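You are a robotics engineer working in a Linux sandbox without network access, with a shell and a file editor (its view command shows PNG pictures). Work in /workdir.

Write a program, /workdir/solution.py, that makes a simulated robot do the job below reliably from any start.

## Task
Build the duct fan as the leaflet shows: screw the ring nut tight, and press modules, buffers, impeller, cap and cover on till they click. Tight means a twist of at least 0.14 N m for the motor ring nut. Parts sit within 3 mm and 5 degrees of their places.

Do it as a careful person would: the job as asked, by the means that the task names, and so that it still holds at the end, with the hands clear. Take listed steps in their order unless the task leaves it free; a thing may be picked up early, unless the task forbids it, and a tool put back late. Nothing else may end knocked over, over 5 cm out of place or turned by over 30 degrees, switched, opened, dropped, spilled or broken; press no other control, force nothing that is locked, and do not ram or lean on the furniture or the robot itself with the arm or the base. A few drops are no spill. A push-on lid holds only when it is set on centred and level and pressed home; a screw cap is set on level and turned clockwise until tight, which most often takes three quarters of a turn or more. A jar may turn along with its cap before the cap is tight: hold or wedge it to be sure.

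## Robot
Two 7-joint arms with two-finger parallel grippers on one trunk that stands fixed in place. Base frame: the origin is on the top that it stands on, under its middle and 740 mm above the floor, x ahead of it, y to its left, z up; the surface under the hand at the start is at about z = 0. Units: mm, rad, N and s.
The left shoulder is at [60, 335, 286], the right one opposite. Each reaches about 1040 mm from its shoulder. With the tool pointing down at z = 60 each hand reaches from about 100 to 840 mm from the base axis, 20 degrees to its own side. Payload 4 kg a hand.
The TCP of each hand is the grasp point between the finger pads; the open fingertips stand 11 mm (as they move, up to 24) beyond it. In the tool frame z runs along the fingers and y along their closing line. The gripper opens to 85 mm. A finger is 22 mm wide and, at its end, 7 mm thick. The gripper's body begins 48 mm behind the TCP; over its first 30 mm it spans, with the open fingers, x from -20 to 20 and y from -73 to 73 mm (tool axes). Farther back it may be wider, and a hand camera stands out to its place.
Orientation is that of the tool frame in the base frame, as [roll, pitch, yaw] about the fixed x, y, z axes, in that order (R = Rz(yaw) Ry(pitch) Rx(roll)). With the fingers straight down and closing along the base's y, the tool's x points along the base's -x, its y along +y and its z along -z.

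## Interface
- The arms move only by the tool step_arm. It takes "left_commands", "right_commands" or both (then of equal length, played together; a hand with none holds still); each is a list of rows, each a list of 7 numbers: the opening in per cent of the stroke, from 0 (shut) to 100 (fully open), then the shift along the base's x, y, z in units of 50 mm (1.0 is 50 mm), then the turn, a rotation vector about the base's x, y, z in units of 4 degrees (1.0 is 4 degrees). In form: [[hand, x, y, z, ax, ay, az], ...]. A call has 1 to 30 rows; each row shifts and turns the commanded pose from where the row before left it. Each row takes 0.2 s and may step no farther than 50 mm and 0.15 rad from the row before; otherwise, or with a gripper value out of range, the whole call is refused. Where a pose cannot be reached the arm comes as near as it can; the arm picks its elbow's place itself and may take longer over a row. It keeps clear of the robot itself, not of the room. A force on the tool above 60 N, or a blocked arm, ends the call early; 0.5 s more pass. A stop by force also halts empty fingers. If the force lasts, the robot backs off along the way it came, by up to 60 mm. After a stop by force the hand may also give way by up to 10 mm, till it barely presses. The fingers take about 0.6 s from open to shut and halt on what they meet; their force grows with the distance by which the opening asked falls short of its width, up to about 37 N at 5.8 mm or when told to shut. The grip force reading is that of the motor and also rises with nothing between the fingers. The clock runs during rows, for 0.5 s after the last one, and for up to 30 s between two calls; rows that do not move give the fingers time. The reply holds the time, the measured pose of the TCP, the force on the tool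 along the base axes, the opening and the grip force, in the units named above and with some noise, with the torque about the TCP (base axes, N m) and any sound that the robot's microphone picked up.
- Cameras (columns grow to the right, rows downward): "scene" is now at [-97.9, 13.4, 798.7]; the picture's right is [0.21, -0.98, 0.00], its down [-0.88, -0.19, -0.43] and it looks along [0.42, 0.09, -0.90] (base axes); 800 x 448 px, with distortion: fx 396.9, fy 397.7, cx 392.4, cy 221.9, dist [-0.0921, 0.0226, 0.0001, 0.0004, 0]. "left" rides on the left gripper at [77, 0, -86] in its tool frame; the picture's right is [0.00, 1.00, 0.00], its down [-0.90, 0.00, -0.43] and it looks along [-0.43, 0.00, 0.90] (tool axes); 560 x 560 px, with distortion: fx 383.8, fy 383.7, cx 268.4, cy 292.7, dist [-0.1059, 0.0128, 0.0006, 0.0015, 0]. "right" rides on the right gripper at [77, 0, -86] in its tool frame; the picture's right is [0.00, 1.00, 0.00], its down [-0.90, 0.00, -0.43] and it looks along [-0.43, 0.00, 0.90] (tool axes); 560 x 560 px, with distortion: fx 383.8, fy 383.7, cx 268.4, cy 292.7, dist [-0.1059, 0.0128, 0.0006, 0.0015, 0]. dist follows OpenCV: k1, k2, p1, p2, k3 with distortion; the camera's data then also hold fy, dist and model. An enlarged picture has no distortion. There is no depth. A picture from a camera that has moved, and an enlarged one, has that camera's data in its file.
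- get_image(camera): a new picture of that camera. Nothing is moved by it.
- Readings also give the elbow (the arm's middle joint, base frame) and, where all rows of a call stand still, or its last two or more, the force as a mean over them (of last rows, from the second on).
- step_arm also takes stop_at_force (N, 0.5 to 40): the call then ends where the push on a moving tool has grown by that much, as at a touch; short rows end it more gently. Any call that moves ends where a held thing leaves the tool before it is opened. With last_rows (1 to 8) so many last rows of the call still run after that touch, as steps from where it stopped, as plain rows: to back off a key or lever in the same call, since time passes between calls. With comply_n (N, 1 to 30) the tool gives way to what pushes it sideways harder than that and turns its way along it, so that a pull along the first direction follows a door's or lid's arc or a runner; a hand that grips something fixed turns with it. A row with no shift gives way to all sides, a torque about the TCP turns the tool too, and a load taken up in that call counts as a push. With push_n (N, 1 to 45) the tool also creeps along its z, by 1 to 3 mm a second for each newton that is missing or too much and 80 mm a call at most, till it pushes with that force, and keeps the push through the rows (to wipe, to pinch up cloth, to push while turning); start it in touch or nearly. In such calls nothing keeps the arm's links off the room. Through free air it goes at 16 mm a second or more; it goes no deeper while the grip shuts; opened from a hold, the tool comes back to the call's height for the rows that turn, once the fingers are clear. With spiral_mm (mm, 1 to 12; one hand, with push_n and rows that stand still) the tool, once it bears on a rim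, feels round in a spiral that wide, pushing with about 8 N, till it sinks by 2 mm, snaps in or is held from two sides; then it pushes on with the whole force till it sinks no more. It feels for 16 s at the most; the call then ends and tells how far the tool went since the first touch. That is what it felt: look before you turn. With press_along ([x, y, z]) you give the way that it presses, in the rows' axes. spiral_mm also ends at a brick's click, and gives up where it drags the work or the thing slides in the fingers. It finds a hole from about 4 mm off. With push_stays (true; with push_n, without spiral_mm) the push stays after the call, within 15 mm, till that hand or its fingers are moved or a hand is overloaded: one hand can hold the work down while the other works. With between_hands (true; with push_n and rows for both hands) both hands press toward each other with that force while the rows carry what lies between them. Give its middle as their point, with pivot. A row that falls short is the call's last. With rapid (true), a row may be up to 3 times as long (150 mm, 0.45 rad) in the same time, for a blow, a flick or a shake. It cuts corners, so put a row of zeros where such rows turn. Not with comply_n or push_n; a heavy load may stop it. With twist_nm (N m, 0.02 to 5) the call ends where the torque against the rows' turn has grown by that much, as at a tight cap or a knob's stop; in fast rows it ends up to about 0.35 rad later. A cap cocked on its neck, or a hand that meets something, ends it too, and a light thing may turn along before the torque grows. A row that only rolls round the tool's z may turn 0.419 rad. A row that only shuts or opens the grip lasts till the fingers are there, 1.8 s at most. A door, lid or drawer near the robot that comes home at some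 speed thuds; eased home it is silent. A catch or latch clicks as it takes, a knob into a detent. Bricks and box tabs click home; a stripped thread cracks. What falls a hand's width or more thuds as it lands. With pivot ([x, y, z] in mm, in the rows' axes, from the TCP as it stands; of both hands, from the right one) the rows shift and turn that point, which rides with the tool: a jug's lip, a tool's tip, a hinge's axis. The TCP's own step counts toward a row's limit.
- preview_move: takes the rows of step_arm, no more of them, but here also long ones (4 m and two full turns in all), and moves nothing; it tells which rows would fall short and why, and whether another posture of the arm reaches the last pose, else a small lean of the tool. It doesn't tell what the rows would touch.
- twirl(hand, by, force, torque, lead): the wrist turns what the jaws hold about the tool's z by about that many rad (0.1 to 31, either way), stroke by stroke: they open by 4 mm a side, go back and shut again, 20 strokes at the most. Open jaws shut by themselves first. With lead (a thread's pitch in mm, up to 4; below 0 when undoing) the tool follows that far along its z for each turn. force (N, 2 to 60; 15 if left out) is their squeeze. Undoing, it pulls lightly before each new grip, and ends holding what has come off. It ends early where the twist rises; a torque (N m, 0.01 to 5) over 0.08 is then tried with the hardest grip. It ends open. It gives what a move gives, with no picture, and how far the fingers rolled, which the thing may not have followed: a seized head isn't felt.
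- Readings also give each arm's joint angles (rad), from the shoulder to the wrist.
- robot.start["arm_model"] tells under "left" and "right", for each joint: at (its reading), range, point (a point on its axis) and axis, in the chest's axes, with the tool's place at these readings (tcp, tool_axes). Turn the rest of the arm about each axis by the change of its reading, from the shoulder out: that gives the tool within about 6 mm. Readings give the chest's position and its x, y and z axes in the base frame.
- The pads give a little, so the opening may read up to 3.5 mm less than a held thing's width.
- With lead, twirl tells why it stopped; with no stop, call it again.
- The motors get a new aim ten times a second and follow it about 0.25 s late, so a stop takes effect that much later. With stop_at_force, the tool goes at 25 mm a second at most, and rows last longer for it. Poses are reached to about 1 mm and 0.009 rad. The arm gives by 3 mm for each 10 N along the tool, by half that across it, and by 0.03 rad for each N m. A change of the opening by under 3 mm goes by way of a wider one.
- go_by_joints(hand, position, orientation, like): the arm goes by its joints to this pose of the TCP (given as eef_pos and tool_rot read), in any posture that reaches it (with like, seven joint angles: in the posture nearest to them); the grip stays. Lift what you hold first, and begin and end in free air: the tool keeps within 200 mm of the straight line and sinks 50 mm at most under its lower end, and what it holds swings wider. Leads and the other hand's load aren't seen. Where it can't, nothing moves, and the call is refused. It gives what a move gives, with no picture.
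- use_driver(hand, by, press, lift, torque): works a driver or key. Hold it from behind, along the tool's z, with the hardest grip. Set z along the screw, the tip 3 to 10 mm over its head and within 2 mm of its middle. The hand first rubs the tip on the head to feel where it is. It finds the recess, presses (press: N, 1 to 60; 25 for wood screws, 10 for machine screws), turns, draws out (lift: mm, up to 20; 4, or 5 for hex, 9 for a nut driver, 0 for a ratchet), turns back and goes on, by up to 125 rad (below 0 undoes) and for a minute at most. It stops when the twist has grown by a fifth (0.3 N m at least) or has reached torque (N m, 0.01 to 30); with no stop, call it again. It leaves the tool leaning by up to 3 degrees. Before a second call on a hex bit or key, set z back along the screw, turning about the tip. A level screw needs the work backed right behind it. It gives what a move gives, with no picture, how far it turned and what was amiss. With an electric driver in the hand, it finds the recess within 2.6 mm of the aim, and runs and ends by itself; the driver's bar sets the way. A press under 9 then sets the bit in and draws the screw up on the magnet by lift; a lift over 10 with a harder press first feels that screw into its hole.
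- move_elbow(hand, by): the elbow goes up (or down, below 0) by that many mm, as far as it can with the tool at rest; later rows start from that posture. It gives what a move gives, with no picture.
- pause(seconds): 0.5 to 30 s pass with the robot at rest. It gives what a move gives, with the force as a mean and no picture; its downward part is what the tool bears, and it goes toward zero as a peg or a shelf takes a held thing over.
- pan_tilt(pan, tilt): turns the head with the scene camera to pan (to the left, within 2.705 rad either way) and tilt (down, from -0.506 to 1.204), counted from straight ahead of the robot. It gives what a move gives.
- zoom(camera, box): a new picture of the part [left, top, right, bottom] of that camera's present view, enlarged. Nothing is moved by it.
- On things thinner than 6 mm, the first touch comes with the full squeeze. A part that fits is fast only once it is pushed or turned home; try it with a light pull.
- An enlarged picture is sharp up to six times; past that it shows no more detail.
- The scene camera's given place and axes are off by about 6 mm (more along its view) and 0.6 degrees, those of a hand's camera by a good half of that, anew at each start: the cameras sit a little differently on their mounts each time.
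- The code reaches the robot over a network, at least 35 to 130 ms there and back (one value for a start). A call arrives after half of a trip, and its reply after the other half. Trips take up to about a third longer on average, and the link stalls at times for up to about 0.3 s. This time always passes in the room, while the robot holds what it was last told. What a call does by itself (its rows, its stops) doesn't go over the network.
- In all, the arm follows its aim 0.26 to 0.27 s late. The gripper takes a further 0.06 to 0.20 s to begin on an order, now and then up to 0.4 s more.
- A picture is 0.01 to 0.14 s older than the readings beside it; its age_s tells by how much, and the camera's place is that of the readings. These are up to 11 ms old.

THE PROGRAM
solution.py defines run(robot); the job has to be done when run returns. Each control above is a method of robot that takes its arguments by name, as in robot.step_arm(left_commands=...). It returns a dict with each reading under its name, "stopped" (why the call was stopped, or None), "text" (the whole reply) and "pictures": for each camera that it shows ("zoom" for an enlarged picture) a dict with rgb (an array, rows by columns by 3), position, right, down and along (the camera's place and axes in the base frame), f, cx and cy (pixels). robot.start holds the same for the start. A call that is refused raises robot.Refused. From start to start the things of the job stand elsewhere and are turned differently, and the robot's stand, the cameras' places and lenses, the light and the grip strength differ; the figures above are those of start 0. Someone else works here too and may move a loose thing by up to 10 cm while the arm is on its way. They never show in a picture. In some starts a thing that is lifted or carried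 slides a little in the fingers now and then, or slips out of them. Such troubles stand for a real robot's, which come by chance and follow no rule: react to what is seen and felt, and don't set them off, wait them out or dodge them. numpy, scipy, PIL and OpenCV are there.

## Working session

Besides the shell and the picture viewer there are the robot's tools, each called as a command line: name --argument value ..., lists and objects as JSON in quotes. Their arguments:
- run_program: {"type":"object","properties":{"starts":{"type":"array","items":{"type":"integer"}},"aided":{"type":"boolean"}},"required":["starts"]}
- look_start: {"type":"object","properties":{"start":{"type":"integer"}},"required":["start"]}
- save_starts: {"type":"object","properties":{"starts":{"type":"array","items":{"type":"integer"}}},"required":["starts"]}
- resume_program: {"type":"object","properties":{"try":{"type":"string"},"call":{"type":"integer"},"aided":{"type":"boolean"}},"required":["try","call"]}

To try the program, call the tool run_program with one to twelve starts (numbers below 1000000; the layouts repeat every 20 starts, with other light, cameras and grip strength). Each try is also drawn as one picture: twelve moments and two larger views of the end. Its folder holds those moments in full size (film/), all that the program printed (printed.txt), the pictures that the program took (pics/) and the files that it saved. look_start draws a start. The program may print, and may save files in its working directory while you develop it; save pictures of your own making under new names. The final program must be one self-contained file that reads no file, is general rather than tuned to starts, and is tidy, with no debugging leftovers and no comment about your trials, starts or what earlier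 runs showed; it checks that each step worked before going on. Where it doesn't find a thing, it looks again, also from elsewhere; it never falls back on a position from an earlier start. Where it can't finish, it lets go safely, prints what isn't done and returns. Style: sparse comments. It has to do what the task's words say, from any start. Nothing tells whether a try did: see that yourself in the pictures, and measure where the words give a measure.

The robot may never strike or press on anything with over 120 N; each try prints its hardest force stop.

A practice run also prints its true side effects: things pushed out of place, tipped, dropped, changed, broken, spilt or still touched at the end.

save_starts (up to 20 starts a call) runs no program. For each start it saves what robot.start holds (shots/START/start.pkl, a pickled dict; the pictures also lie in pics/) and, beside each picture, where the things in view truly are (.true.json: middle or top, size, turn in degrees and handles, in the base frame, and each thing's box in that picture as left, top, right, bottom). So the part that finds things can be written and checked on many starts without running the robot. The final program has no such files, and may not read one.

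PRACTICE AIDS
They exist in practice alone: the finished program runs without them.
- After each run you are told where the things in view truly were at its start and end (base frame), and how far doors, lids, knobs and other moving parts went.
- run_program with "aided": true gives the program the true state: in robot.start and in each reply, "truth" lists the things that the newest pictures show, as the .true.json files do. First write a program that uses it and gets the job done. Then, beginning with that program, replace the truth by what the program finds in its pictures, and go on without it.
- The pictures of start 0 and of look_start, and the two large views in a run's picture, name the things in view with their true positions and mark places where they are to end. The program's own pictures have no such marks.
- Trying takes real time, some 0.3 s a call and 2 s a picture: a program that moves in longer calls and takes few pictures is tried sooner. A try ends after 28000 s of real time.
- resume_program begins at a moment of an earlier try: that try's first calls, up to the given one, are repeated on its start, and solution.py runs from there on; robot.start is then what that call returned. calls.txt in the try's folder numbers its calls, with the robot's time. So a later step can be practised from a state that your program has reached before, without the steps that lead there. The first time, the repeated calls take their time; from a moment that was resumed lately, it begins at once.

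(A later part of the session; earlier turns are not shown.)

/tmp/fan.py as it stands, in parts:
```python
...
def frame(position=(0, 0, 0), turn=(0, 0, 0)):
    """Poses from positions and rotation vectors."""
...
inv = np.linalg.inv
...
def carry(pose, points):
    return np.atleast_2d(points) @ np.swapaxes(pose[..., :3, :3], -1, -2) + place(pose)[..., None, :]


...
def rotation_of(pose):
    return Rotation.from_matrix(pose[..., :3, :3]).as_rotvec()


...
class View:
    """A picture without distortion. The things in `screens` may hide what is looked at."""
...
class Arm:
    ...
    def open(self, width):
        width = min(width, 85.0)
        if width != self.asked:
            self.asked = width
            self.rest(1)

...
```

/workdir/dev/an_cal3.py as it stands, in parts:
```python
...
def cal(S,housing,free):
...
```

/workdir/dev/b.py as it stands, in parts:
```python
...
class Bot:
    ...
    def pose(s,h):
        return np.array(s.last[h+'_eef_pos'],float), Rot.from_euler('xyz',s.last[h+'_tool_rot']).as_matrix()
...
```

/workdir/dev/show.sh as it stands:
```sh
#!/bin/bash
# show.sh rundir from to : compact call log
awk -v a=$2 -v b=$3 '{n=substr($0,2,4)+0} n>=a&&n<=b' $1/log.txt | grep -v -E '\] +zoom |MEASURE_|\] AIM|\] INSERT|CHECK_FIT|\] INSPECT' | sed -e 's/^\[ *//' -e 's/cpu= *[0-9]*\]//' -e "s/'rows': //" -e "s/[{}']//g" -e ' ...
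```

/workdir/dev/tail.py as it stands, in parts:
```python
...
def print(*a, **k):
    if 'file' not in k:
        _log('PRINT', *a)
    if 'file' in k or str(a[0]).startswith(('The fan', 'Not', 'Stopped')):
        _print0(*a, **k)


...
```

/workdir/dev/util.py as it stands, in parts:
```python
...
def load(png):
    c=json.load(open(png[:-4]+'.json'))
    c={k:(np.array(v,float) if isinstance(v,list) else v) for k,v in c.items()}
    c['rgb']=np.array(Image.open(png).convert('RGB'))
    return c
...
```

```bash
cd /workdir; export OMP_NUM_THREADS=1; sed -n '1,/^sets=/p' dev/an_cal3.py | grep -v '^res=' > dev/an_cal4.py; cat >> dev/an_cal4.py <<'E'
for run in sorted(glob.glob('runs/026*')):
    h,out=pickle.load(open(run+'/lag.pkl','rb')); h=frame((325,125,0))
    for side in 'right','left':
      for k in 0,1:
        S=[(View(np.zeros((2,2,3),np.uint8),r[k][0],r[k][1],r[k][2]),r[k][3]) for s,r in out if s==side and r[k][4]>0.45]
        o=[cal(S,h,['x','y','yaw']+s) for s in sets]
        print(run[5:],side,k,len(S),np.array([r for p,r in o]),'z-free',o[1][0])
        if k:
            for i in range(0,len(S)-3,4): print('      first4',cal(S[i:i+4],h,['x','y','yaw','z'])[0])
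            print('      z=0   ',o[0][0])
E
timeout 500 python3 dev/an_cal4.py
```

```text
026_start47 right 0 12 [0.44 0.42 0.43 0.44 0.44 0.44 0.43 0.43 0.35 0.41 0.39] z-free [-1.45  0.74  1.19 -3.27 -1.11  5.33 -0.69  0.63 -1.99  0.31]
026_start47 right 1 12 [0.44 0.4  0.43 0.43 0.43 0.44 0.43 0.43 0.34 0.39 0.37] z-free [-1.57  0.58  1.14 -3.69 -0.62  4.65 -0.73  0.66 -1.1   0.36]
      first4 [-1.43  0.45  1.19 -4.14 -1.23  5.91 -0.65  0.68 -2.42  0.37]
      first4 [-1.79  0.27  1.22 -3.97 -0.09  5.18 -0.62  0.62 -1.4   0.08]
      first4 [-2.36  1.29 -0.72 -5.5   1.74 -3.2  -1.14 -0.13  7.15  2.58]
      z=0    [-1.72  0.26  1.39 -4.16 -0.17  5.02 -0.72  0.7  -1.25]
026_start47 left 0 10 [0.84 0.45 0.75 0.83 0.83 0.83 0.74 0.74 0.63 0.44 0.44] z-free [ 1.74 -3.11  1.96  3.44 -1.8   3.19  0.04  0.33 -1.02 -1.51]
026_start47 left 1 10 [0.92 0.37 0.85 0.91 0.91 0.91 0.84 0.84 0.68 0.37 0.36] z-free [ 1.84 -3.34  2.25  3.24 -1.83  3.06  0.08  0.29 -0.95 -1.79]
      first4 [ 2.17 -3.97  2.36  1.67 -2.73  3.27 -0.01  0.37 -1.54 -1.97]
      first4 [ 1.06 -3.87  2.5   2.99  2.29 -3.63  0.32  0.63  7.04 -2.38]
      z=0    [ 1.56 -1.51  0.5   5.94 -1.4   4.22  0.09  0.34 -1.86]
026_start8 right 0 12 [0.31 0.31 0.31 0.3  0.31 0.31 0.31 0.3  0.29 0.31 0.31] z-free [ 2.12  2.05 -1.57 -6.35 -6.6   1.6   0.46  0.38  0.28 -0.15]
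026_start8 right 1 12 [0.32 0.32 0.32 0.31 0.32 0.32 0.31 0.31 0.31 0.32 0.32] z-free [ 2.14  2.   -1.62 -6.51 -6.66  2.43  0.54  0.43 -0.78 -0.08]
      first4 [ 2.64  1.69 -1.23 -6.66 -8.11  3.83  0.75  0.52 -2.56 -0.52]
      first4 [ 2.1   2.57 -1.9  -5.27 -6.77  3.22  0.47  0.44 -1.67  0.35]
      first4 [ 1.66  1.82 -1.75 -7.53 -5.01  0.04  0.38  0.3   2.11 -0.02]
      z=0    [ 2.14  2.11 -1.66 -6.35 -6.67  2.32  0.54  0.4  -0.7 ]
026_start8 left 0 12 [0.58 0.43 0.57 0.56 0.58 0.56 0.57 0.55 0.57 0.43 0.43] z-free [ 3.34  4.55 -3.07  6.3   4.16  4.84 -0.21 -0.42 -2.56 -1.5 ]
026_start8 left 1 12 [0.4  0.26 0.37 0.39 0.4  0.39 0.37 0.37 0.4  0.26 0.26] z-free [ 3.19  4.34 -3.47  5.21  4.66  3.63 -0.2  -0.24 -1.12 -1.18]
      first4 [ 2.85  4.61 -3.79  5.91  5.15  5.28 -0.21 -0.35 -2.56 -0.92]
      first4 [ 3.69  4.45 -3.32  5.4   3.45  3.68 -0.24 -0.28 -1.67 -1.21]
      first4 [ 3.57  4.18 -3.09  5.32  3.89  2.76 -0.22 -0.24 -0.58 -1.6 ]
      z=0    [ 1.73  4.54 -4.21  4.24  7.92  4.95 -0.26 -0.07 -0.95]
```

```bash
cd /workdir; export OMP_NUM_THREADS=1; sed -n '1,/^sets=/p' dev/an_cal3.py | grep -v '^res=' > dev/an_cal5.py; cat >> dev/an_cal5.py <<'E'
for run in sorted(glob.glob('runs/026*')):
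    h,out=pickle.load(open(run+'/lag.pkl','rb')); h=frame((325,125,0))
    for side in 'right','left':
        rec=[r[1] for s,r in out if s==side and r[1][4]>0.45]
        S=[(View(np.zeros((2,2,3),np.uint8),r[0],r[1],r[2]),r[3]) for r in rec]
        p,r=cal(S,h,['x','y','yaw','z'])
        c=frame(p[:3],p[3:6]/1000)
        print(run[5:],side,p)
        for (v,ap),rr in list(zip(S,rec))[:8]:
            true=v.pose@c@inv(v.pose)@ap
            m=carry(true,72*Z)[0]-[325,125,72]
            d=v.eye-[325,125,72]
            print('   eye',d.round(),'toolz',rr[6][:3,2],'q',rr[8],'err',m,'yaw',round(rotation_of(true)[2]*1000,1),'tool vs cam',rotation_of(v.pose@inv(rr[6]@inv(rec[0][6])@rec[0][0]))*1000)
E
timeout 500 python3 dev/an_cal5.py
```

```text
026_start47 right [-1.57  0.58  1.14 -3.69 -0.62  4.65 -0.73  0.66 -1.1   0.36]
   eye [ -91. -103.  395.] toolz [-0. -0. -1.] q [0.95 0.29 0.   1.28 0.   1.58 2.19] err [-0.86  0.7   0.44] yaw -1.2 tool vs cam [0. 0. 0.]
   eye [ 71.  62. 310.] toolz [-0. -0. -1.] q [ 0.91  0.61 -0.02  1.04  0.01  1.49  0.65] err [-0.82  0.52  0.14] yaw -1.5 tool vs cam [0.95 2.38 0.09]
   eye [ 181. -153.  320.] toolz [-0.28  0.49 -0.83] q [ 0.34  0.41  0.01  1.47 -0.59  1.42  0.33] err [-0.55  0.69  0.47] yaw -1.0 tool vs cam [1.63 2.83 1.3 ]
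   eye [-80.  88. 166.] toolz [ 0.48 -0.28 -0.83] q [ 1.5   0.73  0.01  1.44  0.55  1.3  -0.68] err [-0.71  0.66  0.21] yaw 0.1 tool vs cam [ 3.98  2.31 -2.04]
   eye [ -40. -131.  396.] toolz [ 0. -0. -1.] q [ 1.15  0.28  0.04  1.28 -0.01  1.57 -2.16] err [-0.7   0.72  0.55] yaw -0.9 tool vs cam [ 1.78 -1.18 -0.22]
   eye [ 66.  68. 309.] toolz [-0. -0. -1.] q [ 1.11  0.69 -0.    0.9   0.    1.55 -1.12] err [-0.81  0.57  0.12] yaw -1.1 tool vs cam [4.68 2.03 7.79]
   eye [ 181. -152.  320.] toolz [-0.28  0.48 -0.83] q [ 0.33  0.41 -0.02  1.46 -0.58  1.42  0.32] err [-0.54  0.4   0.5 ] yaw -0.9 tool vs cam [1.54 3.59 0.51]
   eye [-100.   48.  173.] toolz [ 0.3  -0.17 -0.94] q [ 1.23  0.64 -0.04  1.4   0.39  1.21  1.18] err [-0.46  0.58  0.19] yaw -0.9 tool vs cam [0.8  1.1  6.59]
026_start47 left [ 1.84 -3.34  2.25  3.24 -1.83  3.06  0.08  0.29 -0.95 -1.79]
   eye [-68.  78. 402.] toolz [-0.14 -0.31 -0.94] q [-0.04 -0.14  0.    1.85 -0.31  1.58  2.04] err [ 0.01  0.31 -2.06] yaw -1.3 tool vs cam [-0.  0. -0.]
   eye [ -61. -126.  299.] toolz [-0.04  0.34 -0.94] q [ 0.91  0.46 -0.04  1.37  0.18  1.62  2.05] err [-0.02  0.15 -1.44] yaw -1.0 tool vs cam [ 2.16  0.47 -1.36]
   eye [161. 156. 322.] toolz [-0.13 -0.31 -0.94] q [-0.12  0.21  0.02  1.66 -0.3   1.46  0.61] err [ 0.05  0.33 -1.96] yaw -0.9 tool vs cam [ 0.86  1.06 -1.44]
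   eye [ 76. -37. 188.] toolz [-0.2   0.27 -0.94] q [ 0.82  0.54  0.    1.62  0.04  1.32 -1.48] err [-0.22  0.25 -1.69] yaw -0.4 tool vs cam [ 1.09  1.13 -0.64]
   eye [-13.  83. 405.] toolz [ 0. -0. -1.] q [ 0.69  0.03  0.05  1.56 -0.    1.55 -2.33] err [ 0.15  0.24 -2.27] yaw -0.8 tool vs cam [ 2.09  0.37 -2.38]
   eye [-233.   -3.  323.] toolz [ 0.31 -0.13 -0.94] q [ 1.59 -0.51 -0.02  2.23  0.33  1.3   0.29] err [ 0.32  0.18 -1.92] yaw -0.5 tool vs cam [ 2.93  0.99 -0.51]
   eye [110.   6. 173.] toolz [-0.34 -0.04 -0.94] q [ 0.48  0.43  0.01  1.78 -0.21  1.23 -0.51] err [ 0.31  0.35 -1.73] yaw -0.3 tool vs cam [ 0.38 -0.71 -2.01]
   eye [-13.  83. 405.] toolz [-0.01 -0.   -1.  ] q [ 0.7   0.03  0.06  1.55 -0.01  1.56 -2.33] err [ 0.12  0.28 -2.24] yaw -0.6 tool vs cam [ 2.18 -0.46 -0.92]
026_start8 right [ 2.14  2.   -1.62 -6.51 -6.66  2.43  0.54  0.43 -0.78 -0.08]
   eye [-96. -92. 395.] toolz [ 0.  0. -1.] q [ 0.94  0.3  -0.05  1.26  0.02  1.58  2.15] err [ 0.68  0.58 -0.26] yaw -0.8 tool vs cam [-0.  0. -0.]
   eye [ 68.  74. 310.] toolz [ 0. -0. -1.] q [ 0.93  0.63 -0.01  1.01  0.01  1.5   0.63] err [ 0.58  0.28 -0.38] yaw -1.3 tool vs cam [ 1.02 -1.38 -0.13]
   eye [ 177. -142.  320.] toolz [-0.28  0.49 -0.83] q [ 0.36  0.41  0.    1.47 -0.6   1.4   0.3 ] err [ 0.6   0.51 -0.55] yaw -0.3 tool vs cam [-1.58 -2.24  2.62]
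   eye [-63. 102. 173.] toolz [ 0.17 -0.3  -0.94] q [ 1.21  0.79 -0.03  1.12  0.28  1.48  0.79] err [ 0.48  0.44 -0.04] yaw -2.0 tool vs cam [-0.58 -0.9  -1.7 ]
   eye [-97. -91. 395.] toolz [ 0.  0. -1.] q [ 0.93  0.3  -0.06  1.26  0.02  1.58  2.14] err [ 0.56  0.54 -0.36] yaw -1.0 tool vs cam [-0.07  0.02 -0.49]
   eye [ 68.  73. 310.] toolz [-0. -0. -1.] q [ 0.94  0.63  0.    1.01 -0.    1.51  0.63] err [ 0.48  0.34 -0.34] yaw -1.3 tool vs cam [ 0.65 -0.8   0.83]
   eye [ 176. -142.  321.] toolz [-0.27  0.48 -0.83] q [ 0.39  0.41  0.04  1.47 -0.61  1.41  0.31] err [ 0.16  0.68 -0.25] yaw -0.3 tool vs cam [-0.8  -1.    2.09]
   eye [-64. 101. 173.] toolz [ 0.17 -0.3  -0.94] q [ 1.21  0.79 -0.03  1.12  0.29  1.48  0.79] err [0.46 0.47 0.03] yaw -2.1 tool vs cam [ 1.79  0.72 -0.96]
026_start8 left [ 3.19  4.34 -3.47  5.21  4.66  3.63 -0.2  -0.24 -1.12 -1.18]
   eye [109.  62. 395.] toolz [-0.  0. -1.] q [ 0.27  0.03 -0.1   1.59  0.    1.53 -0.02] err [-0.22 -0.29 -1.29] yaw -0.6 tool vs cam [0. 0. 0.]
   eye [-102.  -36.  310.] toolz [ 0.  0. -1.] q [ 0.63 -0.1  -0.09  1.99 -0.01  1.25  1.21] err [-0.16 -0.07 -1.38] yaw -1.8 tool vs cam [ 0.51 -3.58 -1.5 ]
   eye [-20. 231. 325.] toolz [-0.12 -0.32 -0.94] q [-0.11 -0.14  0.02  1.93 -0.31  1.52 -1.05] err [-0.3  -0.54 -1.33] yaw -0.9 tool vs cam [ 0.35  2.14 -3.  ]
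   eye [  57. -103.  165.] toolz [-0.1   0.55 -0.83] q [ 1.03  0.69  0.01  1.52  0.2   1.49 -1.27] err [-0.24 -0.29 -1.32] yaw -1.8 tool vs cam [ 1.6   1.9  -8.04]
   eye [ 93.  17. 403.] toolz [-0.12 -0.32 -0.94] q [ 0.3   0.03  0.03  1.6  -0.35  1.54  0.09] err [-0.19 -0.23 -1.19] yaw -0.5 tool vs cam [ 3.43 -1.41 -2.47]
   eye [-104.  -86.  299.] toolz [ 0.34  0.06 -0.94] q [ 1.2  -0.12 -0.04  2.09  0.37  1.15  0.01] err [-0.11 -0.35 -1.37] yaw -1.6 tool vs cam [ 0.85 -2.28 -0.8 ]
   eye [-19. 231. 325.] toolz [-0.12 -0.32 -0.94] q [-0.11 -0.14  0.01  1.93 -0.31  1.52 -1.04] err [-0.15 -0.25 -1.28] yaw -0.6 tool vs cam [-0.14  2.27 -3.83]
   eye [  56. -103.  166.] toolz [-0.09  0.55 -0.83] q [ 1.02  0.68 -0.01  1.53  0.21  1.49 -1.28] err [-0.17  0.03 -1.17] yaw -2.2 tool vs cam [3.61 2.28 0.91]
```

```bash
cd /workdir; grep -h -A1 'twirl' runs/024_start41/log.txt runs/023*/log.txt runs/022*/log.txt 2>/dev/null | grep -E 'twirl|check' | cut -c1-330 | head; dev/show.sh runs/024_start47 0 9999 250 | grep -n -E 'REFUSED|no free way|cannot get' | head; grep -h 'best_grasp' runs/024*/log.txt | awk '{print $(NF-1)}' | sort -n | tail -3
```

```text
[ 104 t= 277.0 cpu=   38]     twirl left {'hand': 'left', 'by': 25, 'lead': np.float64(1.5), 'torque': 0.28} -> pos [324.8  25.5  92. ] F [-0.6 -0.3  0.6] Tz -0.01 open 68.3 q3/7 -1.148 2.962  fingers rolled: 15.184 | strokes: 6
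[ 105 t= 315.4 cpu=   38]     twirl left {'hand': 'left', 'by': 25, 'lead': np.float64(1.5), 'torque': 0.28} -> pos [324.3  25.1  91.1] F [0.6 0.3 0.8] Tz 0.03 open 68.3 q3/7 -0.695 1.325 STOP the twist at the wrist rose to the torque asked for fingers rolled: 5.166 | strokes: 4
[ 106 t= 326.9 cpu=   38]     twirl left {'hand': 'left', 'by': 25, 'lead': np.float64(1.5), 'torque': 0.28} -> pos [324.4  25.1  91.1] F [ 0.9  0.1 -0.1] Tz 0.0 open 68.3 q3/7 -0.709 1.365 STOP the twist at the wrist rose to the torque asked for fingers rolled: 0.035 | strokes: 2
117:103 t= 215.8 take TROUBLE there is no free way
118:103 t= 215.8 PRINT Trying again: there is no free way.
138:120 t= 265.4 REFUSED go_by_joints [ 88. 221. 133.] go_by_joints was refused: it found no way there; nothing moved
4.7
4.7
7.4
```

View /workdir/runs/026_start8/film.png

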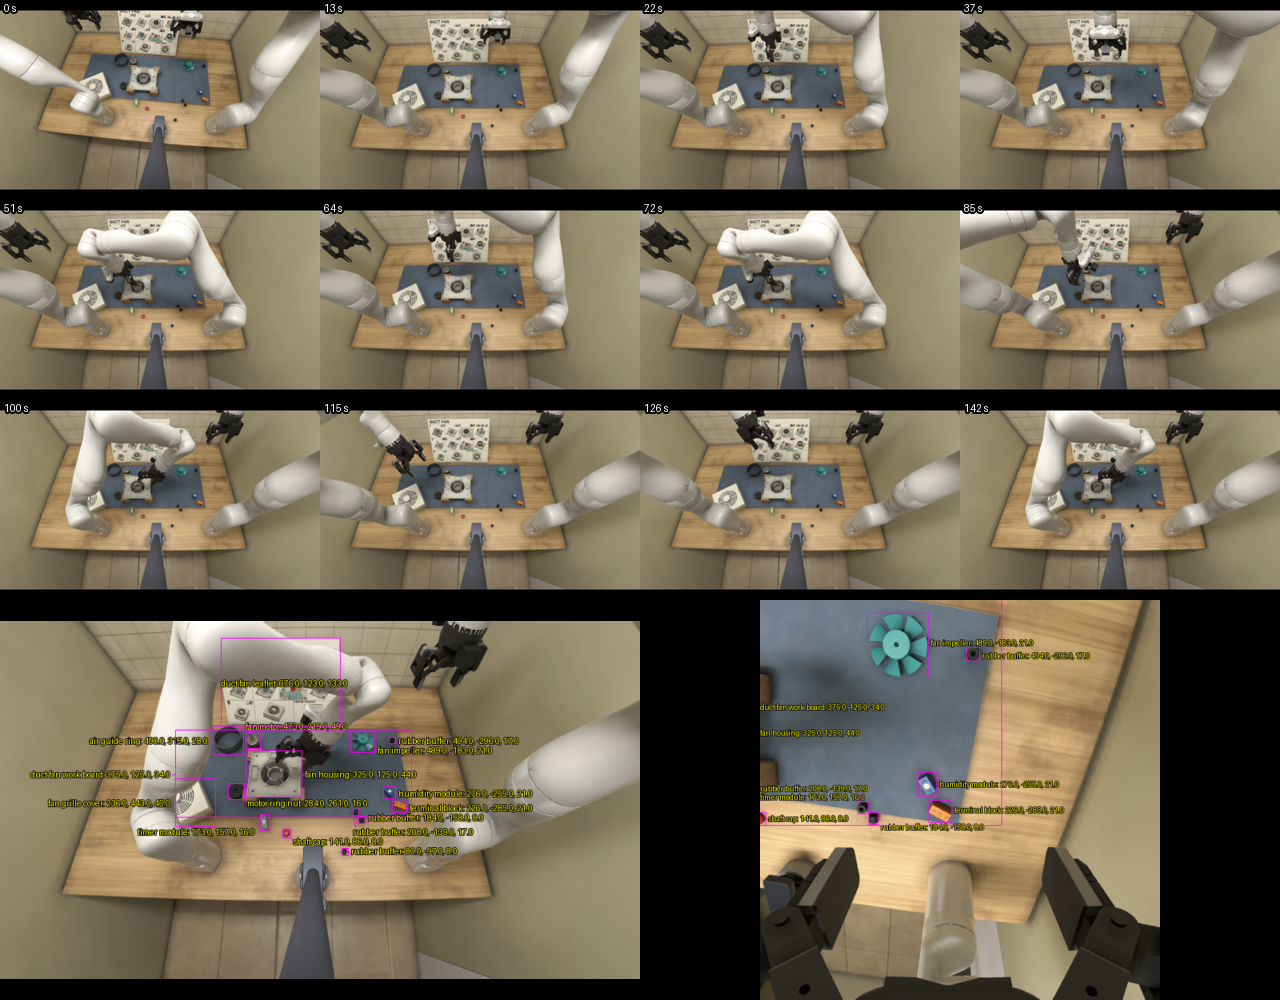

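```bash
cd /workdir; python3 - <<'E'
from PIL import Image
im=Image.open('runs/026_start8/pics/003_zoom.png'); print(im.size); im.save('pics/m1.png')
E
cat runs/026_start8/pics/003_zoom.json; python3 -c "
import json;print([t for t in json.load(open('/workdir/shots/8/pics/000_scene.true.json')) if 'leaflet' in t['name']])"; dev/show.sh runs/024_start47 84 122 230
```

```text
(800, 448)
{"position": [-98.1, 0.1, 797.5], "right": [0.002, -1.0, 0.0], "down": [-0.9133, -0.0018, -0.4073], "along": [0.4073, 0.0008, -0.9133], "f": 462.6, "cx": 399.4, "cy": 214.3, "age_s": 0.095}84 t= 183.3 get_image camera: scene
90 t= 183.3 loose impeller mid [ 178.23 -141.15 19.1 ] lean 9.5 err [0.23 2.85 1.1 ] tt 10
90 t= 183.3 loose terminal block mid [ 197.61 -357.39 9.44] lean 87.9 err [-0.39 2.61 0.44] tt 90
90 t= 183.3 loose humidity module mid [524.8 67.39 20.36] lean 0.0 err [-2.2 -0.61 -0.64] tt 0
90 t= 183.3 loose timer module mid [ 392.69 -236.01 20.35] lean 0.0 err [-1.31 1.99 -0.65] tt 0
90 t= 183.3 loose shaft cap mid [473.41 180.57 16. ] lean 0.0 err [-1.59 -1.43 -1. ] tt 0
90 t= 183.3 loose cover mid [256.69 437.26 44.1 ] lean 0.1 err [ 1.69 -2.74 -0.9 ] tt 0
90 t= 183.3 loose air guide ring mid [475.81 340.81 27.57] lean 0.1 err [-1.19 -3.19 -0.43] tt 0
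90 t= 183.3 loose ring nut mid [ 88.2 224.03 6.6 ] lean 0.0 err [ 2.2 1.03 -0.4 ] tt 0
90 t= 183.3 loose rubber buffer mid [ 342.98 -310.77 16.9 ] lean 0.0 err [-1.02 2.23 -0.1 ] tt 0
90 t= 183.3 loose rubber buffer mid [ 254.18 -332.48 7.9 ] lean 0.0 err [-0.82 2.52 -0.1 ] tt 0
90 t= 183.3 loose rubber buffer mid [461.4 -43.45 16.9 ] lean 0.0 err [-1.6 0.55 -0.1 ] tt 0
90 t= 183.3 loose rubber buffer mid [ 262.32 -103.08 16.9 ] lean 0.0 err [ 0.32 1.92 -0.1 ] tt 0
91 t= 191.7 go_by_joints right [ 96. 222. 124.] -> pos [ 95.4 221.4 124.1] F [-0.6 0. 0.1] Tz -0.02 open 70.7 q3/7 -0.005 -1.443 
93 t= 194.3 go_by_joints right [ 55. 153. 168.] -> pos [ 55.1 152.4 167.9] F [ 0. -0.6 0.5] Tz 0.01 open 70.7 q3/7 -0.002 -1.997 
94 t= 194.3 = inspected True right ring nut sup 0.53 ev 119 d009_inspect_ring_nut mid [ 84.9 223.33 6.6 ] lean 0.0 err [-1.1 0.33 -0.4 ] tt 0
94 t= 194.3 best_grasp 1.3 s
94 t= 194.3 TAKE ring nut right cost 3.6 width 54.5 opening 70.5 tool lean 0 held lean 0 [-6. 0. 22.43]
95 t= 199.8 go_by_joints right [ 89. 219. 131.] -> pos [ 89.2 219. 130.6] F [ 0.3 0. -0.5] Tz 0.01 open 70.7 q3/7 0.016 -2.29 
96 t= 204.4 right stop_at_force: 5, 20 open 70 d [ 0. 0. -78.59] -> pos [ 89.6 219.5 52.6] F [-0.5 -0.2 0.7] Tz -0.02 open 70.7 q3/7 0.019 -2.281 
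97 t= 204.4 take TROUBLE the ring nut is no longer where it was
97 t= 204.4 PRINT Trying again: the ring nut is no longer where it was.
98 t= 206.0 right 4 open 70 d [ 0. 0. 78.13] r [ 0. -0. -0.] -> pos [ 88.6 219. 130.9] F [ 0.9 -0.3 0.7] Tz -0.03 open 70.7 q3/7 0.028 -2.283 
99 t= 208.4 go_by_joints right [ 91. 218. 124.] -> pos [ 91.5 218.2 123.9] F [ 0.2 -0.1 -0.2] Tz -0.01 open 70.7 q3/7 -0.005 -1.794 
101 t= 211.2 go_by_joints right [142. 26. 306.] -> pos [142.2 25.1 306.4] F [ 0.4 0.1 -0.3] Tz 0.03 open 70.7 q3/7 0.031 -1.787 
102 t= 215.8 go_by_joints right [160. 200. 168.] -> pos [159.7 199.6 167.8] F [-0.1 -0.2 -0.2] Tz 0.0 open 70.7 q3/7 -0.017 -0.49 
103 t= 215.8 = inspected True right ring nut sup 0.56 ev 131 d010_inspect_ring_nut mid [ 84.44 223.69 6.6 ] lean 0.0 err [-1.56 0.69 -0.4 ] tt 0
103 t= 215.8 best_grasp 1.7 s
103 t= 215.8 TAKE ring nut right cost 5.9 width 54.5 opening 70.5 tool lean 0 held lean 0 [-6. -0. 22.43]
103 t= 215.8 take TROUBLE there is no free way
103 t= 215.8 PRINT Trying again: there is no free way.
104 t= 222.2 go_by_joints right [163. 20. 306.] -> pos [162.8 20.2 305.7] F [-0.3 -0.6 0.2] Tz 0.02 open 70.7 q3/7 -0.012 -0.496 
105 t= 226.7 go_by_joints right [ 91. 218. 124.] -> pos [ 90.2 218.1 124.8] F [-0.7 0.2 -0.7] Tz 0.04 open 70.7 q3/7 0.009 -1.792 
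107 t= 229.5 go_by_joints right [137. 27. 306.] -> pos [136.9 26.4 305.9] F [-0.3 0.3 0. ] Tz 0.0 open 70.7 q3/7 -0.007 -1.796 
108 t= 234.1 go_by_joints right [159. 200. 168.] -> pos [158.9 200.1 168.4] F [0.4 0.6 0. ] Tz 0.01 open 70.7 q3/7 -0.002 -0.483 
109 t= 234.1 = inspected True right ring nut sup 0.55 ev 126 d011_inspect_ring_nut mid [ 84.48 223.66 6.6 ] lean 0.0 err [-1.52 0.66 -0.4 ] tt 0
109 t= 234.1 best_grasp 1.3 s
109 t= 234.1 TAKE ring nut right cost 7.1 width 54.5 opening 70.5 tool lean 0 held lean 0 [-6. 0. 22.43]
110 t= 243.0 go_by_joints right [ 89. 219. 131.] -> pos [ 88.6 219.8 130.6] F [0.9 0.1 0.1] Tz -0.03 open 70.7 q3/7 0.028 -2.286 
111 t= 247.6 right stop_at_force: 5, 20 open 70 d [ 0. 0. -78.59] r [ 0. -0. 0.] -> pos [ 89.2 219.4 53.4] F [-0.5 0.4 -0.4] Tz 0.03 open 70.7 q3/7 0.03 -2.279 
112 t= 247.6 take TROUBLE the ring nut is no longer where it was
112 t= 247.6 PRINT Trying again: the ring nut is no longer where it was.
113 t= 249.2 right 4 open 70 d [ 0. 0. 77.31] -> pos [ 89.4 218.6 130.2] F [-0.8 -0.2 0.1] Tz -0.01 open 70.7 q3/7 0.014 -2.293 
114 t= 251.5 go_by_joints right [ 91. 218. 124.] -> pos [ 91. 218.2 124.3] F [ 0.7 0.9 -0.5] Tz 0.01 open 70.7 q3/7 -0.002 -1.813 
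116 t= 254.3 go_by_joints right [139. 26. 306.] -> pos [138.5 26. 306.2] F [0.1 0.7 0.1] Tz 0.0 open 70.7 q3/7 0.017 -1.808 
117 t= 258.9 go_by_joints right [159. 199. 168.] -> pos [158.9 199.4 167.7] F [ 0.2 0.3 -0.9] Tz -0.01 open 70.7 q3/7 0.007 -0.48 
118 t= 258.9 = inspected True right ring nut sup 0.54 ev 121 d012_inspect_ring_nut mid [ 84.7 223.57 6.6 ] lean 0.0 err [-1.3 0.57 -0.4 ] tt 0
118 t= 258.9 best_grasp 1.8 s
118 t= 258.9 TAKE ring nut right cost 7.6 width 54.5 opening 70.5 tool lean 16 held lean 16 [-2.34 0. 24.1 ]
119 t= 265.4 go_by_joints right [160. 21. 306.] -> pos [160. 20.5 305.5] F [ 0. 0.4 -0.3] Tz 0.01 open 70.7 q3/7 0.012 -0.48 
120 t= 265.4 REFUSED go_by_joints [ 88. 221. 133.] go_by_joints was refused: it found no way there; nothing moved
120 t= 265.4 take TROUBLE go_by_joints was refused: it found no way there; nothing moved
120 t= 265.4 PRINT Trying again: go_by_joints was refused: it found no way there; nothing moved.
121 t= 270.2 go_by_joints right [ 91. 218. 124.] -> pos [ 90.7 218.2 124.4] F [0.1 0.6 0.1] Tz 0.02 open 70.7 q3/7 0.009 -1.772 Traceback (most recent call last):
  File "<string>", line 2, in <module>
    import json;print([t for t in json.load(open('/workdir/shots/8/pics/000_scene.true.json')) if 'leaflet' in t['name']])
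                                                                                                               ~^^^^^^^^
TypeError: string indices must be integers, not 'str'
```

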